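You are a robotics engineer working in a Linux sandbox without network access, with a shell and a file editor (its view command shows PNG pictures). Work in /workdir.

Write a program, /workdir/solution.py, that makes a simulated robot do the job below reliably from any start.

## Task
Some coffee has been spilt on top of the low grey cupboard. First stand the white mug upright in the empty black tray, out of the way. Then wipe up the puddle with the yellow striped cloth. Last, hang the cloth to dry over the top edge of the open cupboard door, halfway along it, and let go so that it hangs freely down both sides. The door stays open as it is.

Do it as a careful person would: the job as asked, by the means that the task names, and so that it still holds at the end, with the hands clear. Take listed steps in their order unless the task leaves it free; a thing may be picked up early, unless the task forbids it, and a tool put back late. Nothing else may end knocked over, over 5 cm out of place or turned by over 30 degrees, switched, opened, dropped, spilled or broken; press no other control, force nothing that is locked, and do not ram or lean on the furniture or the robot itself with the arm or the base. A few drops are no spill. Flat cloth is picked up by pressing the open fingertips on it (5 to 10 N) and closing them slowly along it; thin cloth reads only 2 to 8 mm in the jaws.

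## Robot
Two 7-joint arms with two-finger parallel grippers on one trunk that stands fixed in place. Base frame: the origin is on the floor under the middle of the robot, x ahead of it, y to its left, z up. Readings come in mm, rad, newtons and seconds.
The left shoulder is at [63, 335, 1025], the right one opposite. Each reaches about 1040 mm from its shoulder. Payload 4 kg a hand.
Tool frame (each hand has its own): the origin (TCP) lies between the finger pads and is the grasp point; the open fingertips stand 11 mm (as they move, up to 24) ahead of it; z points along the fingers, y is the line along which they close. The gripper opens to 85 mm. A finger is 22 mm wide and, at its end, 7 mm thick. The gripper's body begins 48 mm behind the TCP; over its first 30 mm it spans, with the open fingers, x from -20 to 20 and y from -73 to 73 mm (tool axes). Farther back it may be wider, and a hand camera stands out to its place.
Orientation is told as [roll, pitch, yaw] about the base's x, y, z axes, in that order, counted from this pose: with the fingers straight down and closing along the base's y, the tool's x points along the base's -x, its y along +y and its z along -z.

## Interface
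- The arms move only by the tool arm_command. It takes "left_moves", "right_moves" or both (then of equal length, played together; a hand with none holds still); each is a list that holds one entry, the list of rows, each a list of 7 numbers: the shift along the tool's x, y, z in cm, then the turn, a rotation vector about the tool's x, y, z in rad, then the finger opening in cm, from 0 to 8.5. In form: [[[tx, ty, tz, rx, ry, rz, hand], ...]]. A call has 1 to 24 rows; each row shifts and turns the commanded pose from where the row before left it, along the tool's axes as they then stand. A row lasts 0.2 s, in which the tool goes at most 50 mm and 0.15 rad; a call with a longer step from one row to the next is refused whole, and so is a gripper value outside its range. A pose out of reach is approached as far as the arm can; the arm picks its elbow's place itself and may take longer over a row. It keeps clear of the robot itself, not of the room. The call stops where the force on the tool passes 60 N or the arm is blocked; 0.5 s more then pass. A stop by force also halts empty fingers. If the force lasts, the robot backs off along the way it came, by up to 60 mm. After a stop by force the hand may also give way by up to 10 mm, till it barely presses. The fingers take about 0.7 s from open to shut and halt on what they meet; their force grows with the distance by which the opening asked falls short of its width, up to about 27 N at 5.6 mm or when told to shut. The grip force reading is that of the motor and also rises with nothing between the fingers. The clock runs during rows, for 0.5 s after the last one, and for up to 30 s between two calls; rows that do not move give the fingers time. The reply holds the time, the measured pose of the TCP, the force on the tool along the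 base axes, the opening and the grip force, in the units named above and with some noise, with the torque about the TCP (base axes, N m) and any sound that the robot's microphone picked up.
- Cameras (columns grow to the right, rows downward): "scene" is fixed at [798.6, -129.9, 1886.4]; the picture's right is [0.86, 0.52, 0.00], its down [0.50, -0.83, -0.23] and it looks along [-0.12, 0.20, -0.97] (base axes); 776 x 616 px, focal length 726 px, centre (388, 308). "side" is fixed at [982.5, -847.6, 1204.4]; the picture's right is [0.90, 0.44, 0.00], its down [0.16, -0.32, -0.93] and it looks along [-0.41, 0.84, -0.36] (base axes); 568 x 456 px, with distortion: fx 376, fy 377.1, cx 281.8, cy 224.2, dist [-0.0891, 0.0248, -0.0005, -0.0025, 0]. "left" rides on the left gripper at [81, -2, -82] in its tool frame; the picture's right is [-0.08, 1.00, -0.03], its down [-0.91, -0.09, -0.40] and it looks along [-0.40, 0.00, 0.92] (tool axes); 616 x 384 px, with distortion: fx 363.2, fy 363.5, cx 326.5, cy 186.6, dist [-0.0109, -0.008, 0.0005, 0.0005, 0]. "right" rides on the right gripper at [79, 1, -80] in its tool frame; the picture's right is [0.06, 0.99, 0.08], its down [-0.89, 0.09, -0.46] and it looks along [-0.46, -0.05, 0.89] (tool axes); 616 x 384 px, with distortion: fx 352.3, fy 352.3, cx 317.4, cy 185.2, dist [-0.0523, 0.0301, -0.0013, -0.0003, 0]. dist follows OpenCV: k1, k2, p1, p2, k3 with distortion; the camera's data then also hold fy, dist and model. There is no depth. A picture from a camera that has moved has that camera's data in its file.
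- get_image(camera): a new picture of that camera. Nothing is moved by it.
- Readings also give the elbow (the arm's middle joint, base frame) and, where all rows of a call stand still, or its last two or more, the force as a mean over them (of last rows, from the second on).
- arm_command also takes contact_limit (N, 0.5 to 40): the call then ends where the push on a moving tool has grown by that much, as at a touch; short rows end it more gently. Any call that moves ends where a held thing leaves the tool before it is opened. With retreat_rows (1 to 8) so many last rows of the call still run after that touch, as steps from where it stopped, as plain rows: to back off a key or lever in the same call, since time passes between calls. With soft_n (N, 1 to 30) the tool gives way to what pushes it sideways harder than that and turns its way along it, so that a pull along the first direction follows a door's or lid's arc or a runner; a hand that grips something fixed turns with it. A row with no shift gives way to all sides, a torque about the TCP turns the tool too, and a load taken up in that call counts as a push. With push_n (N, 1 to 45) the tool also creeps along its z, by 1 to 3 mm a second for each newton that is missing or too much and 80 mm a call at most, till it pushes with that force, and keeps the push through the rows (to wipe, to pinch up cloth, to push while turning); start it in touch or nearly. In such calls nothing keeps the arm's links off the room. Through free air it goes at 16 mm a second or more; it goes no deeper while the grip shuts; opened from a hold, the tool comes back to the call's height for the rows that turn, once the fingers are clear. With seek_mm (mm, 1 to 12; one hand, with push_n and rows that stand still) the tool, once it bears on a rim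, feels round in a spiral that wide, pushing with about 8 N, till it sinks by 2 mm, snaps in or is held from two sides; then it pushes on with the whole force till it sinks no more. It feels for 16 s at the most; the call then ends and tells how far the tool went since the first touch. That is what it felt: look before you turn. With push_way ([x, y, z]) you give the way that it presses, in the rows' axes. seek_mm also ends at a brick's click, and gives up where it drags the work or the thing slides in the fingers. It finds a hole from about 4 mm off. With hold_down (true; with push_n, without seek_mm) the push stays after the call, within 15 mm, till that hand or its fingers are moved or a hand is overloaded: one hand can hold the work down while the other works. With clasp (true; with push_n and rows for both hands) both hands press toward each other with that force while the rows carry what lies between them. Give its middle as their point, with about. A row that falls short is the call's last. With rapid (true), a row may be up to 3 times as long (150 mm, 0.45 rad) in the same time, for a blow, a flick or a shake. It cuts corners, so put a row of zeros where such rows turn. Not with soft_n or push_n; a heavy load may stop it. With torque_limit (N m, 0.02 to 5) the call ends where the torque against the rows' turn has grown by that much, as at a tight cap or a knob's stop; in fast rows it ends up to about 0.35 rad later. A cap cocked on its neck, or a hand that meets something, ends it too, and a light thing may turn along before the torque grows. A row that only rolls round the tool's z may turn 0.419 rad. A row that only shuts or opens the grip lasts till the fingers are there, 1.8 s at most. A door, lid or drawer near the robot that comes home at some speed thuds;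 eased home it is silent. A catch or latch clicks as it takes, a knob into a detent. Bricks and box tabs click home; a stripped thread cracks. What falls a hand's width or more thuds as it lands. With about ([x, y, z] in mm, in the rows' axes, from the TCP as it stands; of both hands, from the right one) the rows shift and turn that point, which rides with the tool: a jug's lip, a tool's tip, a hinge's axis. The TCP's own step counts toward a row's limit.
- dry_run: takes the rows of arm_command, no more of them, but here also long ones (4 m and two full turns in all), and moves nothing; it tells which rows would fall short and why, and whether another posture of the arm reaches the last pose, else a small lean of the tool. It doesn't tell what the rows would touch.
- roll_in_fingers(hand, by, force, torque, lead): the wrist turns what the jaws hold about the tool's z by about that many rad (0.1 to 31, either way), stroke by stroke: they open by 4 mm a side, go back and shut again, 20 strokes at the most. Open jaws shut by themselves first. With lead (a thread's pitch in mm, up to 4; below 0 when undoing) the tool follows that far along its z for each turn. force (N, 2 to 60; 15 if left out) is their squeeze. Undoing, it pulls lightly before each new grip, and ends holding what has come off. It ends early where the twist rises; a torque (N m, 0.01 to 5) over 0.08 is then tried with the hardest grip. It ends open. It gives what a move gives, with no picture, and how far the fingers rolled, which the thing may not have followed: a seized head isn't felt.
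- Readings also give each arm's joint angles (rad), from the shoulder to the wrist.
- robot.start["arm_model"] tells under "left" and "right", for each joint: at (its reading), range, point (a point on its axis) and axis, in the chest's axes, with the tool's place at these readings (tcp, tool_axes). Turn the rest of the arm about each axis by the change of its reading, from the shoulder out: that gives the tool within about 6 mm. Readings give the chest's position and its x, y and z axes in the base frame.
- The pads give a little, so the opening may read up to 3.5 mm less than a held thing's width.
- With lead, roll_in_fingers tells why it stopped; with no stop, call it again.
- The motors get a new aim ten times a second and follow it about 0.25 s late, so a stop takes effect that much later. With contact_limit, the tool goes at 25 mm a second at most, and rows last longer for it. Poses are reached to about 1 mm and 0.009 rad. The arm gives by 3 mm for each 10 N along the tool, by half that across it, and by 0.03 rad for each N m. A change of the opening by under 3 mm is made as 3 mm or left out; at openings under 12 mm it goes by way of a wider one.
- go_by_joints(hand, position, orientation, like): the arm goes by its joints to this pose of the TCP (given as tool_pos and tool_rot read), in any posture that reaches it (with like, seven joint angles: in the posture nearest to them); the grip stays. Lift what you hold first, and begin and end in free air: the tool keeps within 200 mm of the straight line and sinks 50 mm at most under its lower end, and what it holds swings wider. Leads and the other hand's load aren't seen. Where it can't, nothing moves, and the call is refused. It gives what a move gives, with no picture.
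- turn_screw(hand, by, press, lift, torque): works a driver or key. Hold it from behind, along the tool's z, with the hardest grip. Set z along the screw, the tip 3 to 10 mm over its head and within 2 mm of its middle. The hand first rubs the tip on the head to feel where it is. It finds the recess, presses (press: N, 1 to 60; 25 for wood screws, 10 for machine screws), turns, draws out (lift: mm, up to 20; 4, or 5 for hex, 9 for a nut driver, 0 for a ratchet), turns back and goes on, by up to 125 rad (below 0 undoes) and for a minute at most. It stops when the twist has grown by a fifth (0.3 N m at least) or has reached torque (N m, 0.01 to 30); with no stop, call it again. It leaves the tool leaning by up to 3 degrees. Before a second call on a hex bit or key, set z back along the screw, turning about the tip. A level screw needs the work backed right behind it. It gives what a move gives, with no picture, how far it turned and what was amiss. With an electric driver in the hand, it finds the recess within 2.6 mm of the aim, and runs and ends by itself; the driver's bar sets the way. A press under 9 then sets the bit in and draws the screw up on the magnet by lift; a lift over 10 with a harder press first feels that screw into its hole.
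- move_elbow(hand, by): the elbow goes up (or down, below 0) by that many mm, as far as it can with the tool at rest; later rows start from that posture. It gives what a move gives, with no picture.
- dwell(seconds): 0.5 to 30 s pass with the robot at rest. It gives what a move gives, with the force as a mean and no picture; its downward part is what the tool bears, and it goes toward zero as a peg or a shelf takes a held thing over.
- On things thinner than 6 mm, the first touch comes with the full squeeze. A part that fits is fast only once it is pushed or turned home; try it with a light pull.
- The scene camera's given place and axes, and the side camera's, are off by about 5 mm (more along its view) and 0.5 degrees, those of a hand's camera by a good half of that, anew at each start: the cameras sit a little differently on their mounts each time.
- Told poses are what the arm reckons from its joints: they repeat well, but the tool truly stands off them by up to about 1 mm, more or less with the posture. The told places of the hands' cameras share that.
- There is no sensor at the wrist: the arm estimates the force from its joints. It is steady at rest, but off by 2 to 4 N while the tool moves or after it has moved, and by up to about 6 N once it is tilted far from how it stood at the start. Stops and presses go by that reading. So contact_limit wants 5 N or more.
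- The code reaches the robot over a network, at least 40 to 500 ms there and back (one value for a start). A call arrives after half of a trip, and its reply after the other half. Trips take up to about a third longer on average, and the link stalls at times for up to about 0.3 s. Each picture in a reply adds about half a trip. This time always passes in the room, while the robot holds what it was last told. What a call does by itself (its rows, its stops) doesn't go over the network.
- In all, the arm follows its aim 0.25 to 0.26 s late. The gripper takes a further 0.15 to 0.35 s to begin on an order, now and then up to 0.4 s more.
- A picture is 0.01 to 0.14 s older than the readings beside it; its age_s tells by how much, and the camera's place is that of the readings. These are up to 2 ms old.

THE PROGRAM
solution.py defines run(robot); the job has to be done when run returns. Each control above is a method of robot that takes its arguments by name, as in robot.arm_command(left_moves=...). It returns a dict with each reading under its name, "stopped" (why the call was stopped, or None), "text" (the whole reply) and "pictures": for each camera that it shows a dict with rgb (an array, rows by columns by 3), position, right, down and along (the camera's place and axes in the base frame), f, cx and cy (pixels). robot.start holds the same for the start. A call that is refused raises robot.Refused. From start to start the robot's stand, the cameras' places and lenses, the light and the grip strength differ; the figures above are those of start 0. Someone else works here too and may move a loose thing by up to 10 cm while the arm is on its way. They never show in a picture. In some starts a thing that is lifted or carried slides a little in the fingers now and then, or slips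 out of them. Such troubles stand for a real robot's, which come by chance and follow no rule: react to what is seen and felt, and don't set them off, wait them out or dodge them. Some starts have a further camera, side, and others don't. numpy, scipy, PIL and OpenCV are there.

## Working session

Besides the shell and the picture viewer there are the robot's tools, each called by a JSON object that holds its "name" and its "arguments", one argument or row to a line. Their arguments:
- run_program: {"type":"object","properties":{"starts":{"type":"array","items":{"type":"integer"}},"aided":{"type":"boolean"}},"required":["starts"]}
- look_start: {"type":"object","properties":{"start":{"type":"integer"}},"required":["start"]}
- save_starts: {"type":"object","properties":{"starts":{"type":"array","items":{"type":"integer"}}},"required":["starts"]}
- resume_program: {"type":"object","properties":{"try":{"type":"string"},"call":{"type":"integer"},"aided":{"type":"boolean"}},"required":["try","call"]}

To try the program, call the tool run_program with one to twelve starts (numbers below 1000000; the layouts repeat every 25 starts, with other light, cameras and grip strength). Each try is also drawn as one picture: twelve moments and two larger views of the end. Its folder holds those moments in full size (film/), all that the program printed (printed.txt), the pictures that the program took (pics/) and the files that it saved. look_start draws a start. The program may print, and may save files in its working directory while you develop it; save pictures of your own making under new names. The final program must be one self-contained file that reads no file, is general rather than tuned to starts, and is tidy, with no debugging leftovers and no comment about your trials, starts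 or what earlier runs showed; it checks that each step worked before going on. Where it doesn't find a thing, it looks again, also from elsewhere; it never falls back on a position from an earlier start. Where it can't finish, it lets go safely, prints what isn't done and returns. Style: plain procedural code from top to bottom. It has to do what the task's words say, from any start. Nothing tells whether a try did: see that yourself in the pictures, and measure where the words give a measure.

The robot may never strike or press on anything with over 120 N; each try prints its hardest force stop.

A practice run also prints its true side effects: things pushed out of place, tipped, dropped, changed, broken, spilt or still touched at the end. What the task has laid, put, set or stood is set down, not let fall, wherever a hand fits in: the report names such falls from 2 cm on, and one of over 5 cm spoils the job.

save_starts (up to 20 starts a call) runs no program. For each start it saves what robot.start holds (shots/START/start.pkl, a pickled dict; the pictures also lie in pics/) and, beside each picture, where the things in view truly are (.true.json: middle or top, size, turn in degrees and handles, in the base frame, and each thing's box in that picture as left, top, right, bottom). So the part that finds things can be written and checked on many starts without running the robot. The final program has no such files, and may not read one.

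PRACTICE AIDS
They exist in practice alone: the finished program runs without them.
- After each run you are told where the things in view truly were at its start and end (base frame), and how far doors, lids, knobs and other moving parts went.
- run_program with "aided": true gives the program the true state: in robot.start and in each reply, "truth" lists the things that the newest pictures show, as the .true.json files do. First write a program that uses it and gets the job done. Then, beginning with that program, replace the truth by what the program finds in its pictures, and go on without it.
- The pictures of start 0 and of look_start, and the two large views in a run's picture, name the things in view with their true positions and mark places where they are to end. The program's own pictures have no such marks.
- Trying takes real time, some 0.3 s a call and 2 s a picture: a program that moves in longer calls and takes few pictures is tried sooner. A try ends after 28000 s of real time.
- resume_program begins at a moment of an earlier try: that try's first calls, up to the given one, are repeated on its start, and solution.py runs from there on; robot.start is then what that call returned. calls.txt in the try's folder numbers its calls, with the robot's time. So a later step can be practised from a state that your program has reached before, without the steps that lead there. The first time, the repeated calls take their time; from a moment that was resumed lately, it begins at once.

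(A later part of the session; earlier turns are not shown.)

```bash
cd /workdir && cat solution.py | sed -n 900,1210p
```

```text
    """Stand the mug in the tray and note the tray's place; tells whether the mug is seen upright inside it."""
    pics, inward = top["pics"], top["front"]["inward"]
    aim = top["puddle"]["middle"] + 70 * inward
    radius, misses = 39.0, 0
    for tries_left in range(9, -1, -1):
        tray = find_tray(pics, top["front"], aim)
        upright = find_mug(pics, aim + 95 * UP, 400)
        lying = None if upright else find_lying_mug(pics, aim + radius * UP, 360, radius + 1, 2.5 * radius)
        if tray and upright and outside_tray(tray, upright[0]) < -upright[1] - 10:
            top["tray"] = tray
            return True
        if not tries_left or misses > 3:
            return False
        if tray and upright:
            radius, misses = upright[1], 0
            move_upright_mug(robot, top, tray, pics, *upright)
        elif tray and lying:
            misses = 0
            move_lying_mug(robot, top, tray, lying)
        else:
            misses += 1
        aside = (40 + (-1) ** misses * 45 * misses) * left_of(inward)
        pics = overview(robot, nearer_hand(aim + aside), aim + aside, inward)


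# ---------------------------------------------------------------- the door

def locate_door(robot, top):
    """Measure the open door's top edge from above; None if it isn't found."""
    front, middle = top["front"], top["cloth"]["middle"]
    before = middle - (depth_on_top(front, middle) + 250) * front["inward"]
    guesses = [(before + aside * left_of(front["inward"]), bearing(-front["inward"]))
               for aside in (-130, -330, 200, 550)]
    for hand in HANDS:
        park(robot, hand)
    strip = find_strip(picture(robot, "scene"), front, top["z"] - 25, middle, 700)
    for point, angle in ([strip] if strip else []) + guesses:
        across = left_of(way(angle))
        views = [(point + 430 * UP + sign * 100 * across, point) for sign in (1, -1)]
        hand = take_turn(robot, nearer_hand(point))
        door = find_door(look(robot, hand, views, [bearing(across), bearing(-across)]), front, point)
        if door is not None:
            return door
    return None


# ---------------------------------------------------------------- the cloth

def pinch_axes(hand, spot, into):
    """Tool axes that close across the way into the cloth, or as nearly so as the arm's reach allows."""
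    ahead = unit(level(spot - SHOULDER[hand]))
    for share in (0.0, 0.5, 1.0, 3.0):
        heading = bearing(into + share * ahead)
        axes = easy_axes(hand, [spot + SHUT_TIP * UP], heading, heading, least=0.0, reach=FULL_REACH - 15)
        if lean_of(axes) < 0.7 and posture(hand, spot + SHUT_TIP * UP, axes, FULL_REACH)[1] < 0.1:
            break
    return axes


def cloth_hand(top, door):
    """The hand that has to lean least to pinch the cloth, to wipe and to reach over the door."""
    spot, into = cloth_corner(top["cloth"], top["puddle"]["middle"] - 100 * top["front"]["inward"])

    def effort(hand):
        wiping = easy_axes(hand, [top["puddle"]["middle"] + SHUT_TIP * UP], bearing(into))
        hanging = easy_axes(hand, [door["middle"] + 380 * UP], bearing(-door["along"])) if door else FINGERS_DOWN
        return 3 * lean_of(pinch_axes(hand, spot, into)) ** 2 + lean_of(wiping) ** 2 + 0.5 * lean_of(hanging) ** 2

    return min(HANDS, key=effort)


def sight_cloth(robot, hand, top):
    """Look from above for the cloth on the top, and note whether it lies flat; None if it isn't there."""
    inward, middle = top["front"]["inward"], top["cloth"]["middle"]
    rise(robot, hand, top["z"] + 220)
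    set_grip(robot, hand, WIDE)
    # Aimed like this, the corner beside the puddle shows between the fingers.
    aim = middle + 0.35 * (top["puddle"]["middle"] - middle) - 45 * inward
    pic, = look(robot, hand, [(aim + 40 * inward + 510 * UP, aim)], [bearing(inward)])
    cloth = find_cloth(pic, middle)
    if cloth is None:
        park(robot, hand)
        cloth = find_cloth(picture(robot, "scene"), middle, 700)
    if cloth is None or depth_on_top(top["front"], cloth["middle"]) < 0:
        return None
    return dict(cloth, flat=len(cloth["points"]) > 0.75 * len(top["cloth"]["points"]))


def pinch_cloth(robot, hand, top, cloth, settled):
    """Pinch up the cloth near a corner and note how far it will hang; tells whether a fold of it is in the jaws."""
    inward = top["front"]["inward"]
    if cloth["flat"]:
        spot, into = cloth_corner(cloth, top["puddle"]["middle"] - 100 * inward)
        top["hangs"] = 0.88 * np.linalg.norm(cloth["points"] - spot, axis=1).max()
    else:
        spot, into = cloth_tip(cloth, inward, top["tray"])
        into = into if into @ (spot - SHOULDER[hand]) > 0 else -into
        top["hangs"] = 1.5 * np.linalg.norm(top["cloth"]["points"] - top["cloth"]["middle"], axis=1).max()
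    spot = spot + max(0.0, 40 - depth_on_top(top["front"], spot)) * unit(into + 1.1 * inward)
    if outside_tray(top["tray"], spot) < 60:
        return False
    axes = pinch_axes(hand, spot, into)
    place = spot - axes @ [0.0, 0.0, SHUT_TIP] + 11 * np.sin(lean_of(axes)) * UP
    set_grip(robot, hand, PINCH_OPENING)
    swing_to(robot, hand, backed_off(place, axes, 160), axes)
    follow(robot, hand, [(place + 60 * UP, axes), (place + 20 * UP, axes)], 20)
    if not touch_down(robot, hand, place[2] - 30):
        return False
    if cloth["flat"] and not settled and cloth_moved(picture(robot, hand), cloth, spot):
        return False
    widths = [PINCH_OPENING] * 3 + list(np.linspace(PINCH_OPENING - 4, 12, 10))
    play(robot, hand, [[0, 0, 0, 0, 0, 0, width / 10] for width in widths], push_n=PRESS,
         push_way=(axes.T @ -UP).tolist())
    set_grip(robot, hand, 0.0)
    follow(robot, hand, [(pose(hand)[0] + 25 * UP, axes)], 10)
    return holding(hand)


def lay_cloth_down(robot, hand, top):
    """Lay the held cloth out on its old place, with its lowest corner toward the puddle's, and let go."""
    front = top["front"]
    first, last = (spot + (130 - depth_on_top(front, spot)) * front["inward"] + SHUT_TIP * UP
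                   for spot in (top["puddle"]["middle"], top["cloth"]["middle"]))
    places = [last + (80 - min(up, 300)) * unit(last - first) + up * UP for up in (400, 300, 170, 40)]
    rise(robot, hand, places[0][2])
    follow(robot, hand, [(place, easy_axes(hand, [place], bearing(front["inward"]))) for place in places], 20)
    set_grip(robot, hand, WIDE, 5)


def fetch_cloth(robot, hand, top):
    """See to it that the hand holds the cloth by a single fold, laying a wad out again; tells whether it does."""
    before = None
    for _ in range(6):
        if holding(hand):
            break
        cloth = sight_cloth(robot, hand, top)
        if cloth is None:
            continue
        settled = before is not None and apart(cloth["middle"], before) < 10
        before = cloth["middle"]
        if pinch_cloth(robot, hand, top, cloth, settled) and not cloth["flat"] and readings[hand + "_grip_width"] > 4:
            lay_cloth_down(robot, hand, top)
    return holding(hand)


def wipe(robot, hand, top, away):
    """Rub the held cloth to and fro over the puddle, working toward the tray."""
    middle, radius, inward = top["puddle"]["middle"], top["puddle"]["radius"], top["front"]["inward"]
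    spots = []
    for k, lane in enumerate(np.linspace(radius + 10, -radius - 10, 6)):
        for end in (1, -1) if k % 2 == 0 else (-1, 1):
            spot = middle + lane * away + end * (radius + 5) * inward
            spots.append(spot + max(0.0, 36 - outside_tray(top["tray"], spot)) * away)
    axes = easy_axes(hand, [spot + SHUT_TIP * UP for spot in spots], bearing(away), bearing(inward), least=0.0)
    places = [spot - SHUT_TIP * axes[:, 2] for spot in spots]
    follow(robot, hand, [(places[0] + 40 * away + 40 * UP, axes), (places[0] + 20 * UP, axes)], 25)
    if not holding(hand) or not touch_down(robot, hand, places[0][2] - 25) or not holding(hand):
        return
    z = pose(hand)[0][2]
    follow(robot, hand, [(at_height(place, z), axes) for place in places], 15, push_n=PRESS,
           push_way=(axes.T @ -UP).tolist())


def coffee_left(robot, hand, top, away):
    """Lift the cloth aside and look at the puddle's place: how much coffee shows there, or None without a view."""
    middle, inward = top["puddle"]["middle"], top["front"]["inward"]
    place, axes = pose(hand)
    follow(robot, hand, [(place + 70 * away + 70 * UP, axes)], 25)
    from_above = None
    for offset in (210 * away + 330 * UP, 130 * away + 390 * UP, 330 * away + 390 * UP):
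        aside = middle + offset + (20 - 200 * lean_of(axes)) * inward
        follow(robot, hand, [(aside, easy_axes(hand, [aside], bearing(inward)))], 25)
        amount = stain(picture(robot, hand), top["puddle"])
        if amount is not None:
            return amount
        if from_above is None and offset @ away > 200:
            from_above = stain(picture(robot, "scene"), top["puddle"])
    return from_above


def wipe_up(robot, hand, top):
    """Wipe until the puddle's place looks clean, and then once more; tells whether it ends clean."""
    along = left_of(top["front"]["inward"])
    away = along * np.sign((top["puddle"]["middle"] - top["tray"]["middle"]) @ along)
    clean = 0
    for wipes in range(1, 8):
        if clean == 2 or not fetch_cloth(robot, hand, top):
            break
        wipe(robot, hand, top, away)
        amount = coffee_left(robot, hand, top, away)
        clean = clean + 1 if amount is not None and amount < 1.5 * wipes ** 2 else 0
    return clean > 0


def side_view(robot, hand, door, out, height):
    """What hangs on one side of the door, as a hand sees it from that side; None if it gets no view."""
    target = door["middle"] - 110 * UP
    eyes = [door["middle"] + distance * out - shift * door["along"] + (height + extra) * UP
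            for distance in (300, 400) for shift in (0, 70, 140, 210) for extra in (0, 70)]
    facings = bearing(out) + np.arange(4) * np.pi / 2
    plans = [viewing_pose(hand, eye, target, facing, 0) for eye in eyes for facing in facings
             if eye[0] > PLATE_FRONT + 90 or abs(eye[1]) > PLATE_END + 200]
    for _, place, axes in sorted(plans, key=lambda plan: plan[0])[:6]:
        if swing_to(robot, hand, place, axes):
            part = hanging_part(picture(robot, hand), door, out)
            if part is not None:
                return part
    return None


def drape(robot, hand, door, own, length, drawn):
    """Lower the held cloth beyond the door, then draw so much of it over the edge; tells whether that went well."""
    hingeward = -door["along"]
    # The cloth hangs on the camera's side of the fingers, and it has to keep off the robot's plate.
    pivot = door["middle"] - 22 * hingeward
    while pivot[0] < PLATE_FRONT + 58 and abs(pivot[1]) < PLATE_END + 150 and apart(pivot, door["middle"]) < 40:
        pivot = pivot + 3 * hingeward
    high = pivot - 85 * own + (length + 45) * UP
    angles = np.linspace(0, np.pi - np.arcsin(min(62 / drawn, 1.0)), 12)
    tips = [pivot + (drawn - 4 * angle) * (np.cos(angle) * UP + np.sin(angle) * own) for angle in angles]
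    tips[-1] = tips[-1] + (62 - (tips[-1] - pivot) @ own) * own
    high_axes = easy_axes(hand, [high + SHUT_TIP * UP], bearing(hingeward))
    first_axes = easy_axes(hand, [tips[0] - 85 * own + SHUT_TIP * UP], bearing(hingeward))
    last_axes = tool_axes(bearing(hingeward), 0.5, bearing(-own))
    spin = Rotation.from_matrix(last_axes @ first_axes.T).as_rotvec()
    path = [(high, high_axes), (tips[0] - 85 * own, first_axes)]
    # The hand leans off the door on its way down, as far as the elbow can fold.
    for tip, angle in zip(tips, angles):
        for share in np.linspace(min(angle / 1.7, 1.0), 0, 20):
            axes = turn(share * spin) @ first_axes
            if np.linalg.norm(stretch(hand, tip - SHUT_TIP * axes[:, 2], axes)) > LEAST_REACH:
                break
        path.append((tip, axes))
    path = [(tip - SHUT_TIP * axes[:, 2], axes) for tip, axes in path]
    rise(robot, hand, high[2] + SHUT_TIP)
    stop = not holding(hand) or follow(robot, hand, path[:2], 28) or follow(robot, hand, path[2:], 18)
    return not stop and holding(hand) and arrived(hand, *path[-1])


def let_hang(robot, hand, door, own):
    """Open the fingers and draw them away from the hanging cloth."""
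    set_grip(robot, hand, RIM_OPENING, 6)
    place, axes = pose(hand)
    heading = bearing(-door["along"])
    follow(robot, hand, [(place + out * own + up * UP, tool_axes(heading, share * lean_of(axes), bearing(-own)))
                         for out, up, share in ((45, 45, 0.6), (85, 130, 0.2))], 12)
    clear = at_height(place + 85 * own, door["middle"][2] + 240)
    follow(robot, hand, [(clear, easy_axes(hand, [clear], heading))])
    set_grip(robot, hand, WIDE)


def hang_cloth(robot, hand, top, door):
    """Lay the cloth over the middle of the door and let go; tells whether it then hangs down both sides."""
    own = left_of(-door["along"]) * SIDE[hand]
    for _ in range(5):
        if not fetch_cloth(robot, hand, top):
            return False
        length = top["hangs"]
        drawn = 0.39 * length
        if not drape(robot, hand, door, own, length, drawn):
            continue
        tail = side_view(robot, OTHER[hand], door, -own, 190)
        if tail is None or drawn < tail[0] < 2.2 * drawn:
            break
        top["hangs"] = tail[0] + drawn + 16 if tail[0] else 0.75 * length
        park(robot, OTHER[hand])
    else:
        return False
    let_hang(robot, hand, door, own)
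    parts = [side_view(robot, hand, door, own, 260), hanging_part(picture(robot, OTHER[hand]), door, -own)]
    return all(part is not None and part[0] > 60 and abs(part[1]) < 0.15 * door["length"] for part in parts)


# ---------------------------------------------------------------- the job

def work(robot, to_do):
    """Do the steps in their order, striking each off the list once it is seen to be done."""
    top = survey(robot)
    if top is None or not stand_mug(robot, top):
        return
    to_do.remove(MUG_STEP)
    door = locate_door(robot, top)
    hand = take_turn(robot, cloth_hand(top, door))
    if wipe_up(robot, hand, top):
        to_do.remove(WIPE_STEP)
        if door and hang_cloth(robot, hand, top, door):
            to_do.remove(HANG_STEP)
    if holding(hand):
        lay_cloth_down(robot, hand, top)
    rise(robot, hand, top["z"] + 200)


def run(robot):
    readings.update(robot.start)
    for hand in HANDS:
        place, axes = pose(hand)
        pic = robot.start["pictures"][hand]
        mount[hand] = axes.T @ (pic["position"] - place), axes.T @ pic["along"]
        opening[hand] = WIDE
    to_do = [MUG_STEP, WIPE_STEP, HANG_STEP]
    for hand in HANDS:
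        park(robot, hand)
    work(robot, to_do)
    for hand in HANDS:
        park(robot, hand)
    print("Not done: " + "; ".join(to_do) if to_do else "All three steps are done.")
```

View /workdir/runs/049_start5004/film.png

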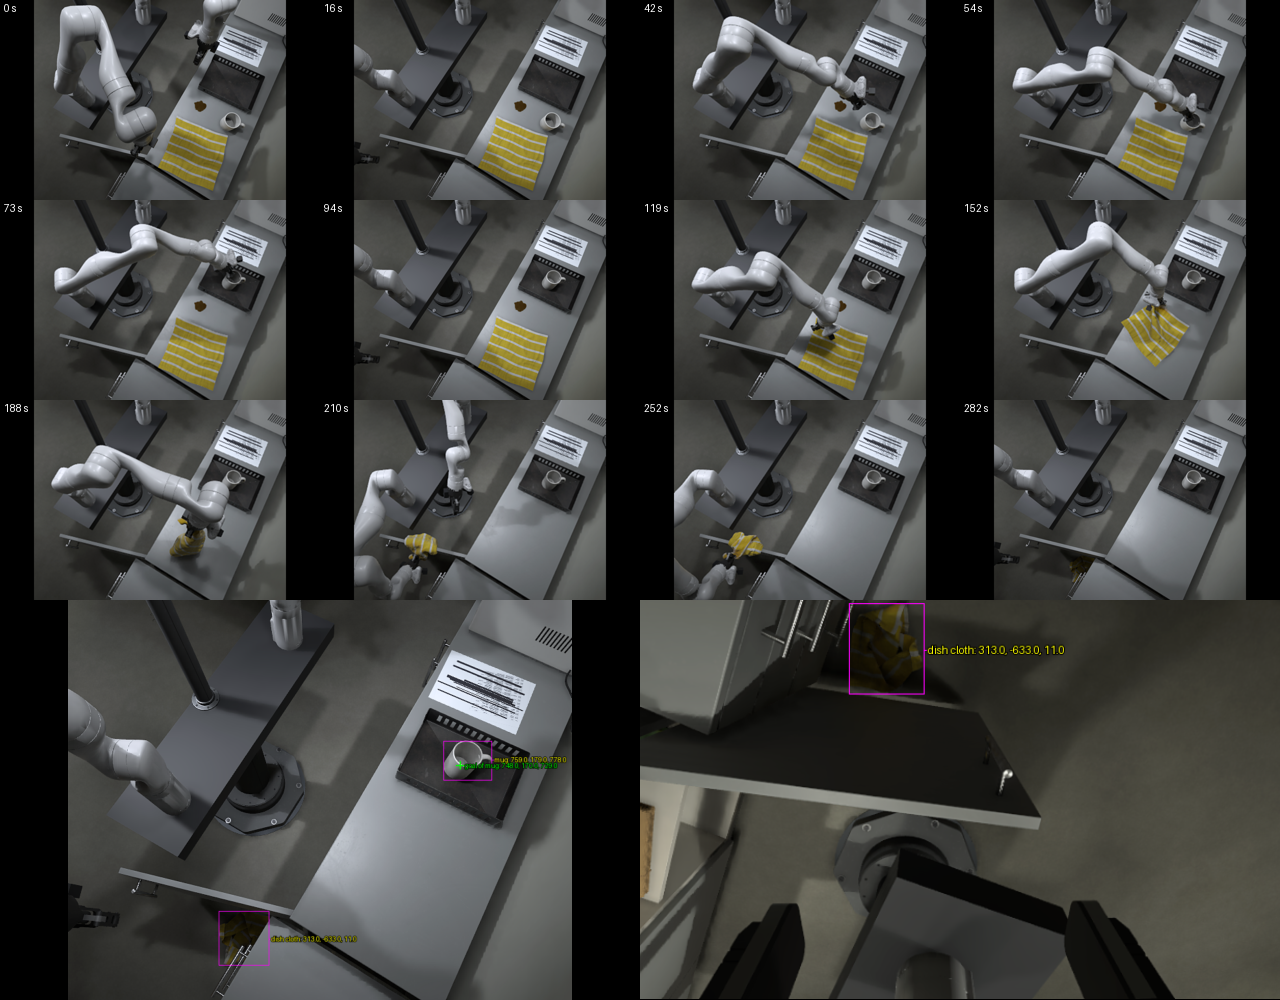

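```bash
cd /workdir && cat mont.py && python3 -c "
from mont import mont
d='runs/049_start5004/'
fs=[d+'pics/%s.png'%n for n in ('084_right','093_left','101_left','108_left','115_right','116_left')]
mont(fs,'tmp/m1.png',2,616,[f.split('/')[-1] for f in fs])
fs=[d+'film/%s.png'%n for n in ('09_210s','10_252s')]
mont(fs,'tmp/m2.png',2,776,[f.split('/')[-1] for f in fs])
"
```

```text
import sys, cv2, numpy as np
def mont(files, out, cols=3, w=None, labels=None):
    ims=[cv2.imread(f) if isinstance(f,str) else f for f in files]
    if w is None: w=ims[0].shape[1]
    ims=[cv2.resize(i,(w,int(i.shape[0]*w/i.shape[1])),interpolation=cv2.INTER_AREA if w<i.shape[1] else cv2.INTER_CUBIC) for i in ims]
    h=max(i.shape[0] for i in ims)
    rows=(len(ims)+cols-1)//cols
    M=np.zeros((rows*h,cols*w,3),np.uint8)
    for k,i in enumerate(ims):
        r,c=divmod(k,cols)
        M[r*h:r*h+i.shape[0],c*w:(c+1)*w]=i
        l=labels[k] if labels else (files[k][-34:] if isinstance(files[k],str) else str(k))
        cv2.putText(M,str(l),(c*w+4,r*h+14),0,0.45,(0,255,0),1)
    cv2.imwrite(out,M)
if __name__=='__main__':
    mont(sys.argv[4:],sys.argv[1],int(sys.argv[2]),int(sys.argv[3]))
```

View /workdir/tmp/m1.png

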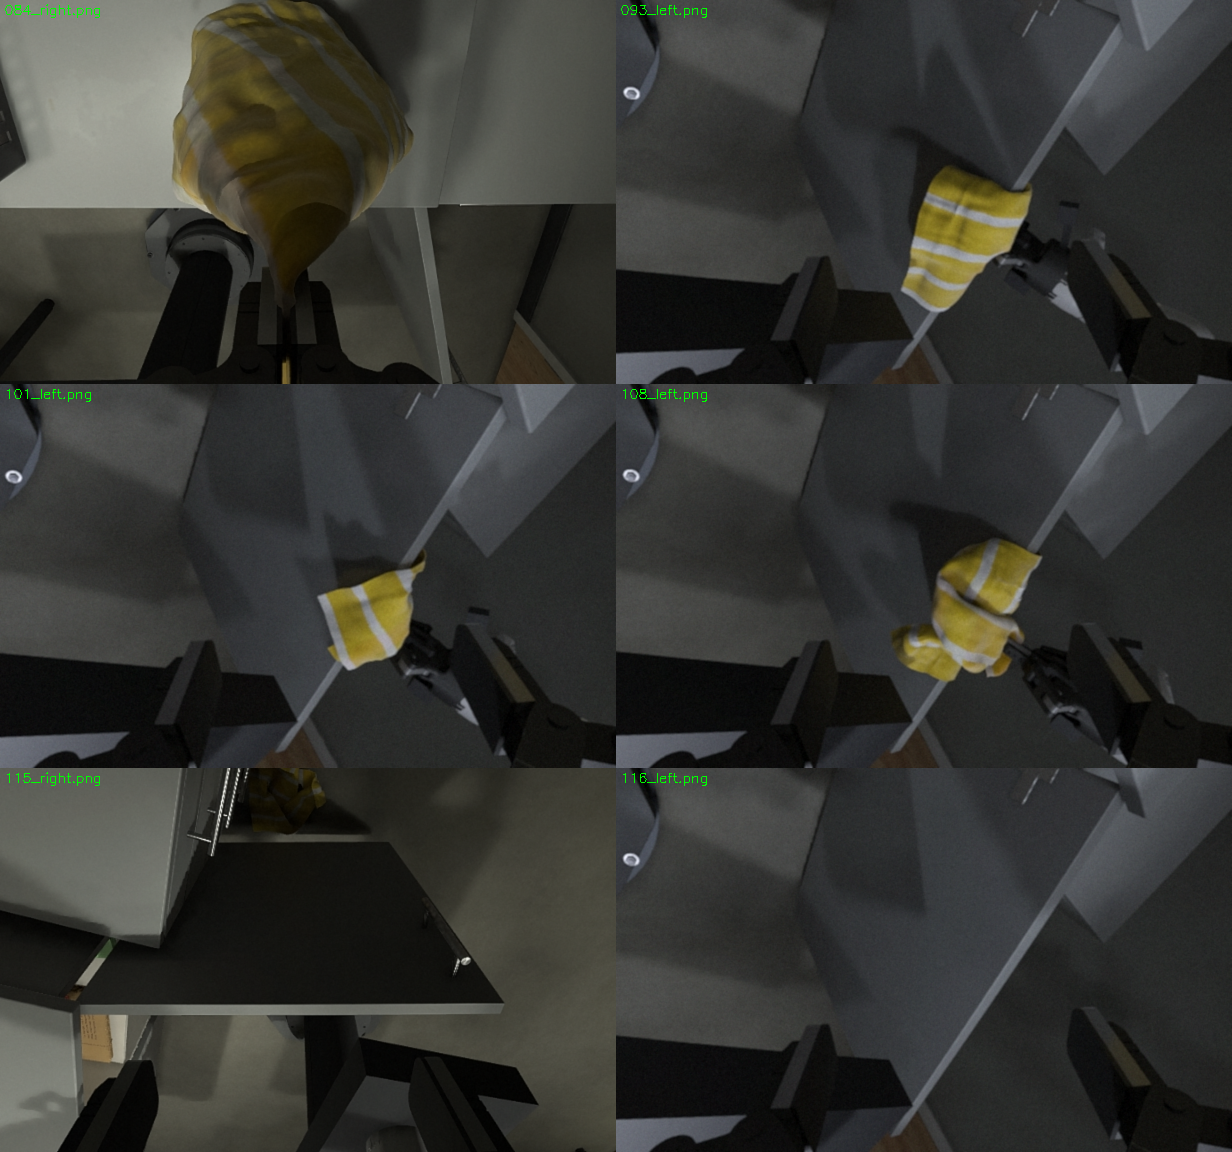

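```bash
cd /workdir; python3 -c "
from mont import mont
d='runs/049_start5004/'
fs=[d+'pics/%s.png'%n for n in ('055_right','061_right','075_right','084_right')]+[d+'film/%s.png'%n for n in ('07_152s','08_188s','09_210s','10_252s')]
mont(fs,'tmp/m1.png',4,460,[f.split('/')[-1] for f in fs])
import glob
fs=[];ls=[]
for r in sorted(glob.glob('runs/049_*')):
    ps=sorted(glob.glob(r+'/pics/*.png'))
    fs+=ps[-2:]; ls+=[r[10:]+' '+p.split('/')[-1] for p in ps[-2:]]
mont(fs,'tmp/m2.png',6,320,ls)
"; sed -n 40,70p runs/049_start5004/calls.txt
```

```text
40 112.0 s go_by_joints
41 112.2 s get_image
42 114.2 s arm_command
43 116.9 s go_by_joints
44 119.2 s arm_command
45 122.1 s arm_command
46 122.3 s get_image
47 132.5 s arm_command
48 138.5 s arm_command
49 139.8 s arm_command
50 143.6 s arm_command
51 146.3 s arm_command
52 151.8 s arm_command
53 157.0 s arm_command
54 158.5 s arm_command
55 163.1 s arm_command
56 163.2 s get_image
57 168.5 s arm_command
58 171.3 s arm_command
59 176.8 s arm_command
60 182.1 s arm_command
61 184.3 s arm_command
62 188.2 s arm_command
63 188.3 s get_image
64 189.6 s arm_command
65 192.8 s arm_command
66 196.2 s arm_command
67 199.7 s arm_command
68 203.7 s arm_command
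69 210.4 s go_by_joints
70 210.6 s get_image
```

View /workdir/tmp/m1.png

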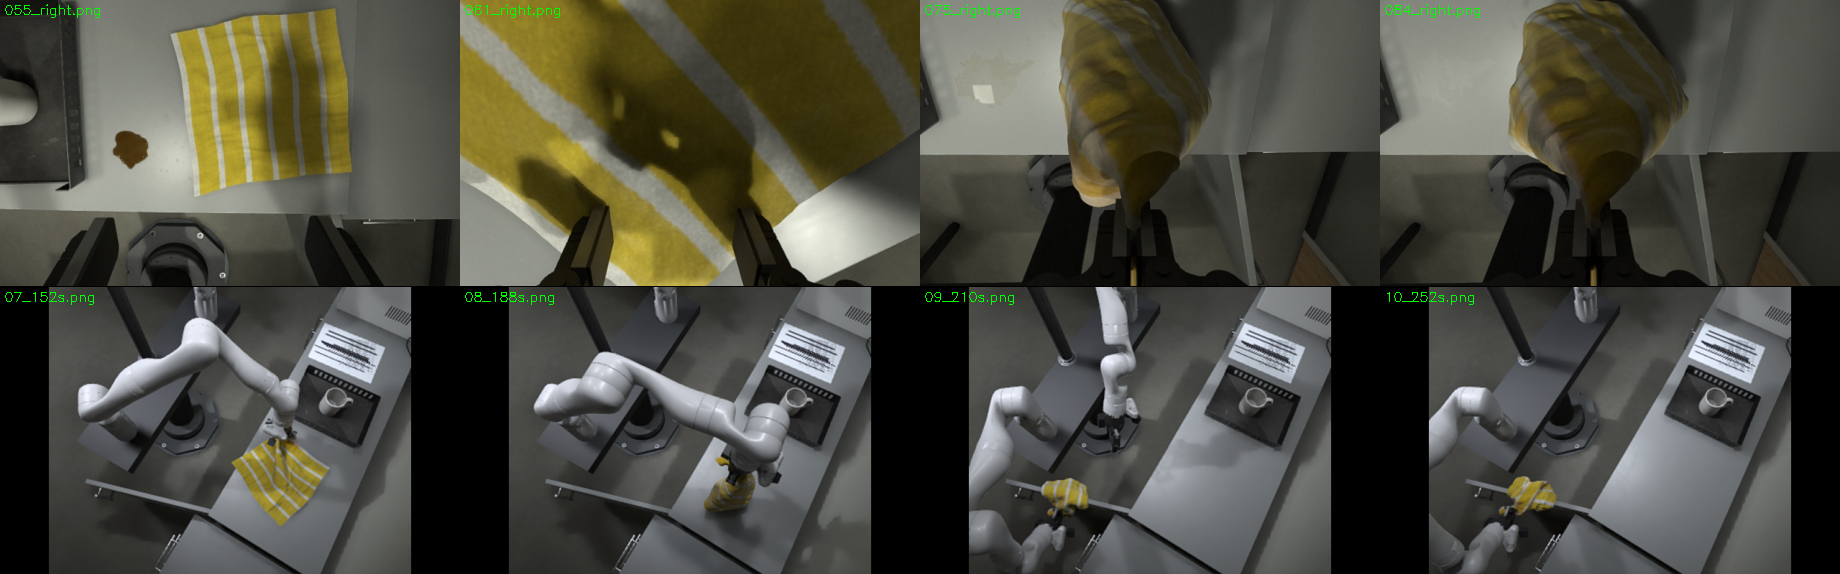

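View /workdir/tmp/m2.png

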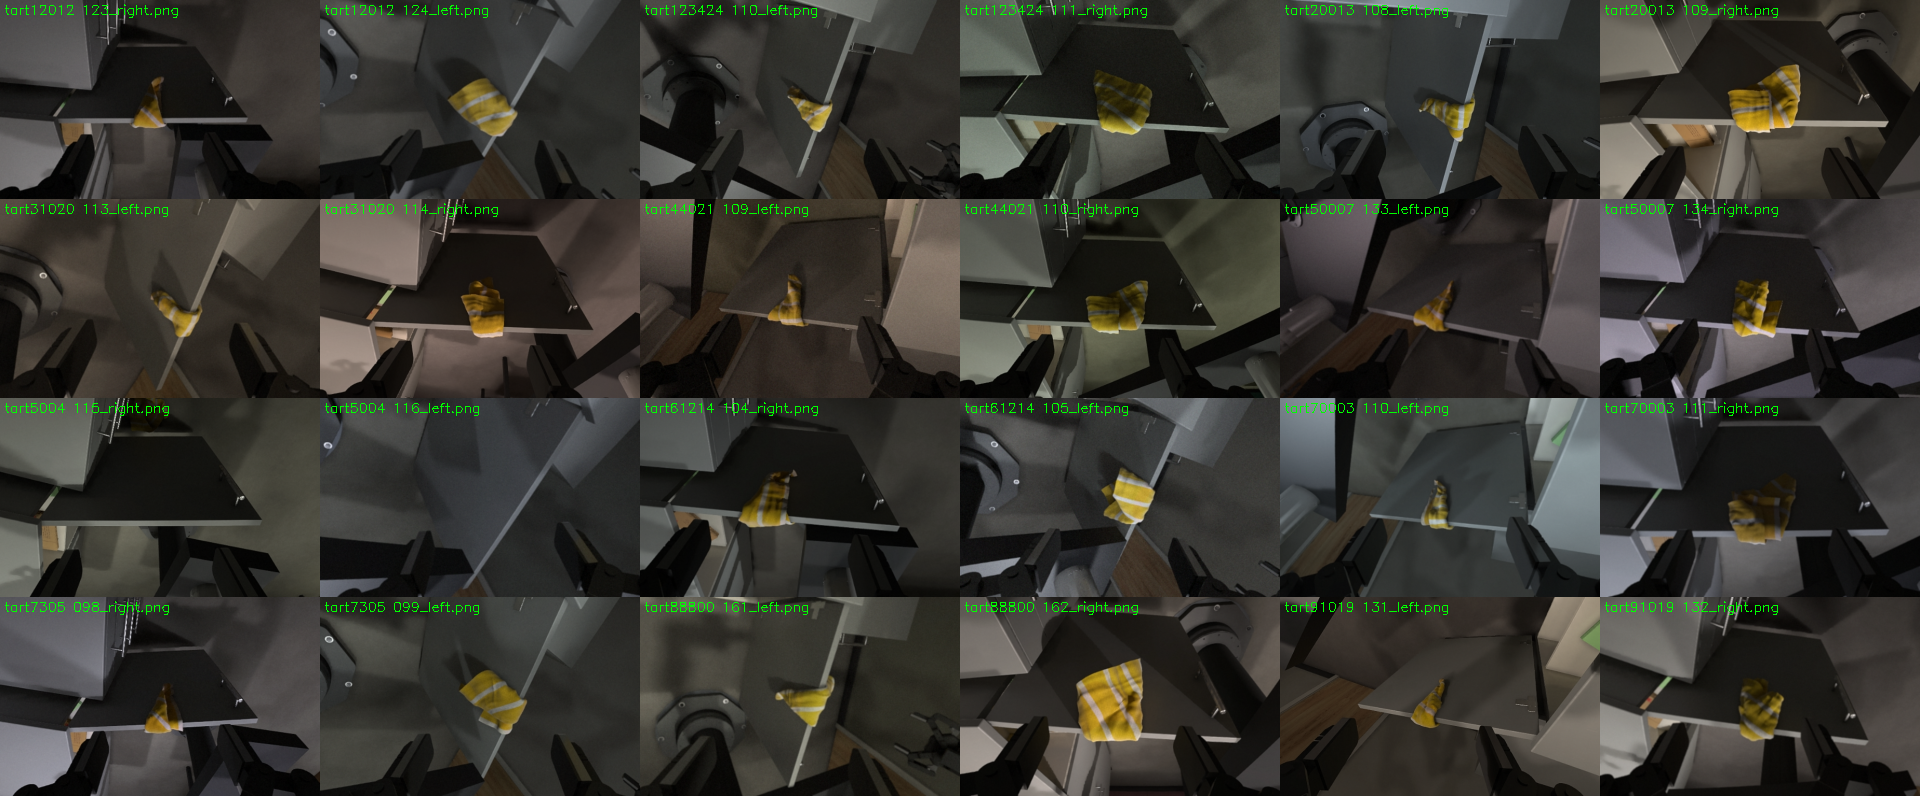

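```bash
cd /workdir && cat dev.py mkres.py build.sh src/z_debug.py final.py ed.py; cat cam.py | head -50; cat runs/049_start5004/pics/048_right.json
```

```text
import glob, json, sys, time
import cam
from mont import mont
for _f in ('a_base','b_vision'):
    try: exec(open(f'/workdir/src/{_f}.py').read())
    except FileNotFoundError: pass
def loadp(f, s=None, width=85.):
    p = cam.load(f); hand = next((h for h in HANDS if f.endswith(h + '.png')), None)
    if hand:
        d = f[:f.rindex('/')]
        p0 = cam.load(f'{d}/000_{hand}.png')
        if s is not None and s < 15:
            st = cam.start(s); readings.update(st); t, R = pose(hand); seat = R.T @ (p0['position'] - t)
        else:
            R = FINGERS_DOWN; seat = np.array([80, 0, -81.])
        C0 = np.stack([p0[k] for k in ('right', 'down', 'along')], 1); C = np.stack([p[k] for k in ('right', 'down', 'along')], 1)
        A = C @ np.linalg.inv(R.T @ C0)
        readings[hand + '_tool_pos'] = p['position'] - A @ seat
        readings[hand + '_tool_rot'] = Rotation.from_matrix(A @ FINGERS_DOWN).as_euler('xyz'); readings[hand + '_grip_width'] = width
    return prepared(p, hand)
SS = [0, 1, 3, 4, 5, 7, 8, 9, 10, 12, 13, 14]
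def survey(s):
    return [loadp(f, s) for f in sorted(glob.glob(f'/workdir/runs/013_start{s}/pics/*.png')) if '/000_' not in f]
def tr(s):
    t = cam.truth(s); m = t['mug']; R = m['size'][1] / 2
    c = np.array(m['centre']) - (m['size'][0] / 2 - R) * way(np.radians(m['yaw'])); c[2] = m['foot_top_z'][1]
    return dict(z0=m['foot_top_z'][0], mug=c, R=R, yaw=np.radians(m['yaw']), tray=np.array(t['letter tray']['centre']), tsize=t['letter tray']['size'], n=way(np.radians(t['letter tray']['yaw'] + 90)), cloth=np.array(t['dish cloth']['own_corners']))
def show(p, polys=(), pts=()):
    im = (255 * (p['rgb'][..., ::-1] / 255.) ** 0.7).astype(np.uint8).copy()
    for P in polys: cv2.polylines(im, [np.round(np.stack(project(p, np.array(P)), -1) * 8).astype(np.int32)], True, (0, 0, 255), 1, cv2.LINE_AA, 3)
    for q in pts: cv2.circle(im, tuple(int(x) for x in project(p, q)), 2, (255, 0, 255), -1)
    return im
LAST=[]
def log(*a): LAST[:]=a
# mkres.py RUNDIR body.py -> tmp/x.py with the saved state embedded
import sys,pickle,base64
b=base64.b64encode(open(f'/workdir/runs/{sys.argv[1]}/state.pkl','rb').read()).decode()
open('/workdir/tmp/x.py','w').write(f'''

import pickle, base64
ST = pickle.loads(base64.b64decode("{b}"))
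def restore(robot):
    readings.update(robot.start); mount.update(ST['mount'])
    for h in HANDS:
        w = readings[h + '_grip_width']; opening[h] = 0.0 if w < 15 else min(round(w), 85.0)
def true(robot, name, cam='scene'):
    r = robot.get_image(camera=cam); t = r['truth']; t = t['things'] if isinstance(t, dict) else t
    return next((k for k in t if k['name'] == name), None)
def rep(robot, tag, cam='scene'):
    door, hand = ST['door'], ST['hand']; B = np.array([door['along'], left_of(-door['along']) * SIDE[hand], UP]); m = door['middle']
    t = true(robot, 'dish cloth', cam)
    print(tag, 'tcp', np.round(B @ (pose(hand)[0] - m)).astype(int).tolist(), t and ('mid', np.round(B @ (t['centre'] - m)).astype(int).tolist(), np.round((np.array(t['own_corners']) - m) @ B.T).astype(int).tolist(), 'top', round(t['top_z'] - m[2])))
'''+open(sys.argv[2]).read())
#!/bin/bash
# build.sh [extra files] -> development solution.py
cd /workdir; cat src/a_base.py src/b_vision.py src/c_steps.py src/z_debug.py "$@" > solution.py; python3 -m pyflakes solution.py 2>/dev/null; python3 -c "import solution"


def _fmt(x):
    if isinstance(x, dict): return '{' + ' '.join(f'{k}={_fmt(v)}' for k, v in x.items()) + '}'
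    if isinstance(x, (list, tuple, np.ndarray)): return '[' + ' '.join(_fmt(v) for v in x) + ']'
    if isinstance(x, (float, np.floating)): return ('%.2f' if abs(x) < 3 else '%.1f' if abs(x) < 100 else '%.0f') % x
    return str(x)[:110]
def log(*a): print('%.0f' % readings['time_s'], *map(_fmt, a))
def keep(**k):
    import pickle
    k['top'] = {a: b for a, b in k['top'].items() if a != 'pics'}
    pickle.dump(dict(k, mount=mount), open('state.pkl', 'wb'))
def log(*a):
    with open('log.txt', 'a') as f: print('%.0f' % readings['time_s'], *map(_fmt, a), file=f)
import re
s=''.join(open(f'/workdir/src/{n}.py').read() for n in ('a_base','b_vision','c_steps'))
s=''.join(l for l in s.splitlines(True) if not re.match(r'\s*(log|keep)\(',l))
s=s.replace('except robot.Refused as why:','except robot.Refused:')
s=s.replace('''    stop = follow(robot, hand, [(at_height(place, z), axes) for place in places], 15, push_n=PRESS,
                  push_way''','''    follow(robot, hand, [(at_height(place, z), axes) for place in places], 15, push_n=PRESS,
           push_way''')
open('/workdir/solution.py','w').write(s)
class F:
    def __init__(s,p): s.p='/workdir/src/'+p+'.py'; s.s=open(s.p).read()
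    def rep(s,a,b):
        assert s.s.count(a)==1,(s.s.count(a),a); s.s=s.s.replace(a,b); open(s.p,'w').write(s.s)
    def span(s,a,b,new):
        i=s.s.index(a); j=s.s.index(b,i) if b else len(s.s); s.s=s.s[:i]+new+s.s[j:]; open(s.p,'w').write(s.s)
A,B,C=F('a_base'),F('b_vision'),F('c_steps')
import numpy as np, cv2, pickle, json
def project(pic, P):
    d = np.asarray(P, float) - pic['position']
    z = d @ pic['along']; zz = np.maximum(z, 1e-6)
    x, y = d @ pic['right'] / zz, d @ pic['down'] / zz
    k1, k2, p1, p2, k3 = pic.get('dist', np.zeros(5))
    r2 = x * x + y * y
    bad = (z < 10) | (r2 > 2.0)
    r2=np.minimum(r2,2.0)
    g = 1 + r2 * (k1 + r2 * (k2 + r2 * k3))
    u = (x * g + 2 * p1 * x * y + p2 * (r2 + 2 * x * x)) * pic['f'] + pic['cx']
    v = (y * g + p1 * (r2 + 2 * y * y) + 2 * p2 * x * y) * pic.get('fy', pic['f']) + pic['cy']
    return np.stack([np.where(bad, -1e4, u), np.where(bad, -1e4, v)], -1)
def rays(pic, uv):
    uv = np.asarray(uv, float).reshape(-1, 1, 2)
    K = np.array([[pic['f'], 0, pic['cx']], [0, pic.get('fy', pic['f']), pic['cy']], [0, 0, 1]])
    n = cv2.undistortPoints(uv, K, np.asarray(pic.get('dist', np.zeros(5)), float))[:, 0]
    return n[:, :1] * pic['right'] + n[:, 1:] * pic['down'] + pic['along']
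def on_level(pic, uv, z):
    d = rays(pic, uv)
    return pic['position'] + d * ((z - pic['position'][2]) / d[:, 2:])
def ortho(pic, o, ex, ey, nx, ny, res):
    gx, gy = np.meshgrid(np.arange(nx) * res, np.arange(ny) * res)
    P = np.asarray(o, float) + gx[..., None] * np.asarray(ex) + gy[..., None] * np.asarray(ey)
    m = project(pic, P).astype(np.float32)
    return cv2.remap(pic['rgb'], m[..., 0], m[..., 1], cv2.INTER_LINEAR)
def tri(obs):
    A = np.zeros((3, 3)); b = np.zeros(3)
    for pic, uv in obs:
        d = rays(pic, uv)[0]; d /= np.linalg.norm(d); M = np.eye(3) - np.outer(d, d); A += M; b += M @ pic['position']
    return np.linalg.solve(A, b)
def start(i): return pickle.load(open(f'/workdir/shots/{i}/start.pkl', 'rb'))
def truth(i):
    o={}
    for c in ('scene','side','left','right'):
        try:
            for k in json.load(open(f'/workdir/shots/{i}/pics/000_{c}.true.json'))['things']: o[k['name']]=k
        except FileNotFoundError: pass
    return o
def load(f):
    p = {k: (np.array(v, float) if isinstance(v, list) else v) for k, v in json.load(open(f[:-4] + '.json')).items()}
    p['rgb'] = cv2.imread(f)[..., ::-1].copy(); return p
{"position": [374.5, -595.9, 1132.2], "right": [-0.9613, -0.2755, 0.0032], "down": [-0.2676, 0.9363, 0.2277], "along": [-0.0657, 0.218, -0.9737], "f": 367.5, "cx": 289.5, "cy": 188.0, "fy": 368.1, "dist": [-0.0373, 0.0028, -0.0004, -0.0003, 0], "model": "radial", "age_s": 0.019}
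```

```bash
cd /workdir && cat > tmp/st5004.py <<'EOF'
import sys; sys.path.insert(0,'/workdir')
exec(open('/workdir/dev.py').read())
exec(open('/workdir/src/c_steps.py').read())
import pickle
d='/workdir/runs/049_start5004/pics/'
L=lambda n,w=85.: loadp(d+n+'.png',None,w)
pics=[L('008_left'),L('010_left')]
c=find_cloth(L('005_scene'),np.array([750,0,748.]),900)
z=top_height(*pics,c['middle'])
cloth=max([find_cloth(p,at_height(c['middle'],z)) for p in pics],key=lambda f:len(f['points']))
puddle=find_puddle(pics,cloth); front=find_front(pics,cloth['middle'])
top=dict(z=z,front=front,puddle=puddle,cloth=cloth)
top['tray']=find_tray([L('041_right'),L('043_right')],front,puddle['middle']+70*front['inward'])
strip=find_strip(L('046_scene'),front,z-25,cloth['middle'],700)
door=find_door([L('048_right'),L('051_right')],front,strip[0])
c2=find_cloth(L('055_right'),cloth['middle'])
spot,into=cloth_corner(c2,puddle['middle']-100*front['inward'])
top['hangs']=0.88*np.linalg.norm(c2['points']-spot,axis=1).max()
print(z,door,top['hangs'],top['hangs']/0.88)
own=left_of(-door['along'])*SIDE['right']
for n in ('093_left','101_left','108_left'): print(hanging_part(L(n),door,-own))
for h in HANDS:
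    p=cam.load(d+f'000_{h}.png'); mount[h]=np.array([80,0,-81.]),FINGERS_DOWN.T@p['along']
cloth.pop('pic')
pickle.dump(dict(top=top,door=door,hand='right',mount=mount),open('/workdir/runs/049_start5004/state.pkl','wb'))
EOF
python3 tmp/st5004.py; grep -h -i -E "tail|hangs|drape" runs/04[48]_*/log.txt | head -60; grep -n "log(" src/c_steps.py | tail -8
```

```text
727.0 {'middle': array([ 266.57846918, -510.38004917,  697.66361784]), 'along': array([-0.96355832, -0.26749834,  0.        ]), 'length': 520.0} 320.14731362067334 363.8037654780379
(84.0, 1.1366906474820144)
(42.0, -32.8391959798995)
(90.0, 6.2304593070104755)
208 draped None lean 0.50 2.20 1.96 [2.21 0.19 -0.70 -2.22]
222 draped None lean 0.50 2.40 0.67 [1.93 0.07 -0.35 -2.13]
211 draped None lean 0.50 2.60 1.98 [1.97 -0.01 -0.41 -1.82]
224 draped None lean 0.39 2.00 0.52 [2.35 0.28 -0.69 -2.14]
273 draped None lean 0.50 2.10 1.35 [2.21 0.11 -0.70 -1.93]
227 draped None lean 0.50 2.00 2.47 [2.17 0.14 -0.62 -1.86]
214 draped None lean 0.50 2.40 1.25 [2.14 0.12 -0.62 -1.98]
240 draped None lean 0.50 2.30 0.62 [1.90 -0.38 0.66 1.54]
222 draped None lean 0.50 2.30 1.38 [1.60 -0.15 0.12 -0.23]
191 draped None lean 0.42 2.30 1.23 [2.36 0.23 -0.74 -2.14]
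199 draped None lean 0.50 2.00 0.88 [1.69 -0.42 0.79 1.42]
193 draped None lean 0.50 3.2 1.47 [1.71 -0.34 0.79 1.57]
256 draped None lean 0.50 2.00 0.99 [1.67 -0.42 0.81 1.42]
246 draped None lean 0.50 2.40 1.36 [1.85 -0.37 0.68 1.54]
264 draped None lean 0.50 2.00 2.53 [1.53 -0.14 0.19 -0.33]
207 draped None lean 0.50 2.00 0.87 [2.10 0.11 -0.55 -2.13]
219 draped None lean 0.50 2.50 2.26 [2.08 0.13 -0.52 -2.22]
214 draped None lean 0.50 1.90 0.96 [1.38 -0.11 0.06 -0.99]
202 draped None lean 0.50 2.50 1.21 [2.07 0.06 -0.49 -1.90]
211 draped None lean 0.50 2.00 1.85 [1.90 -0.40 0.64 1.54]
330:    log("cloth hand", [effort(hand) for hand in HANDS])
378:    log("pinched", "lean", lean_of(axes), "dz", pose(hand)[0][2] - place[2] - 25, readings[hand + "_grip_width"], readings[hand + "_gripper_force"])
425:    log("wiped", stop, "lean", lean_of(axes), readings[hand + "_contact_force"], readings[hand + "_grip_width"])
438:        log("stain", amount)
471:            log("side view", hand, _, place, part)
503:    log("draped", stop, "lean", lean_of(path[-1][1]), readings[hand + "_grip_width"], np.linalg.norm(pose(hand)[0] - path[-1][0]), readings[hand + "_joint angles"][3:])
527:        log("length", length)
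539:    log("parts", parts)
```

```bash
cd /workdir && sed -n 476,545p src/c_steps.py >/dev/null; cat > tmp/b.py <<'EOF'
_follow = follow
WATCH = []
def follow(robot, hand, path, step=35.0, **o):
    if not WATCH or hand != ST['hand']:
        return _follow(robot, hand, path, step, **o)
    s = _follow(robot, hand, path, step, **o)
    rep(robot, 'after %d' % len(path), 'side'); robot.get_image(camera='scene'); robot.get_image(camera=hand)
    return s
def run(robot):
    restore(robot)
    top, door, hand = ST['top'], ST['door'], ST['hand']
    for h in HANDS:
        pic = robot.get_image(camera=h)['pictures'][h]; place, axes = pose(h)
        mount[h] = axes.T @ (pic["position"] - place), axes.T @ pic["along"]
    rep(robot, 'begin', 'side')
    own = left_of(-door["along"]) * SIDE[hand]
    WATCH.append(1)
    print(drape(robot, hand, door, own, top['hangs'], 0.39 * top['hangs']))
    print(side_view(robot, OTHER[hand], door, -own, 190))
EOF
python3 mkres.py 049_start5004 tmp/b.py && ./build.sh tmp/x.py
```

```text
(no output)
```

{"name": "resume_program", "arguments": {
  "try": "049_start5004",
  "call": 63,
  "aided": true
}}

```text
start 5004: the program ran to its end; ended at 214 s after 19 calls; force stops 0; side effects: dish cloth is still touched; picture: runs/050_start5004/film.png
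truly, at the start (base frame, mm): mug middle [850.0, -59.0, 775.0], turned 8.0 degrees; tray top [748.0, 170.0, 729.0], turned -90.0 degrees; dish cloth middle [736.0, -291.0, 725.0], its own corners [[559.0, -157.0, 726.0], [601.0, -457.0, 726.0], [903.0, -420.0, 726.0], [861.0, -121.0, 726.0]], 100% lying open; letter tray middle [748.0, 170.0, 755.0], turned -90.0 degrees
truly, at the end (base frame, mm): mug middle [759.0, 179.0, 778.0], turned 26.0 degrees; tray top [748.0, 170.0, 729.0], turned -90.0 degrees; dish cloth middle [270.0, -521.0, 667.0], its own corners [[208.0, -602.0, 595.0], [205.0, -486.0, 677.0], [236.0, -488.0, 641.0], [151.0, -505.0, 660.0]], 24% lying open; right low cupboard door middle [274.0, -506.0, 385.0], turned to 107.2 degrees (shut 0.0, open 108.0); top drawer unit drawer middle [653.0, -688.0, 498.0], slid to 0.0 (shut 0.0, open 455.0)
truly, parts that move: right low cupboard door turns from 0 (shut) to 108 (open) degrees: 107.2 at the start, 107.2 to 107.2 on the way, 107.2 at the end; top drawer unit drawer slides from 0 (shut) to 455 (open) mm: 0 at the start, 0 to 0 on the way, 0 at the end
begin tcp [-437, -149, 360] ('mid', [-461, -133, 205], [[-377, -161, 336], [-511, -161, 134], [-450, -82, 28], [-443, -221, 131]], 'top', 360)
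after 1 tcp [-437, -149, 388] ('mid', [-461, -134, 234], [[-377, -161, 365], [-502, -162, 160], [-446, -79, 55], [-453, -216, 156]], 'top', 389)
after 2 tcp [16, -78, 146] ('mid', [-19, -54, 13], [[79, -75, 133], [-11, -48, -78], [25, -32, -68], [23, -118, -97]], 'top', 151)
after 12 tcp [21, 75, -77] ('mid', [0, 11, -31], [[81, 73, -103], [53, -41, -22], [24, -29, -57], [109, -36, -39]], 'top', 20)
True
(93.0, 5.4246753246753245)
```

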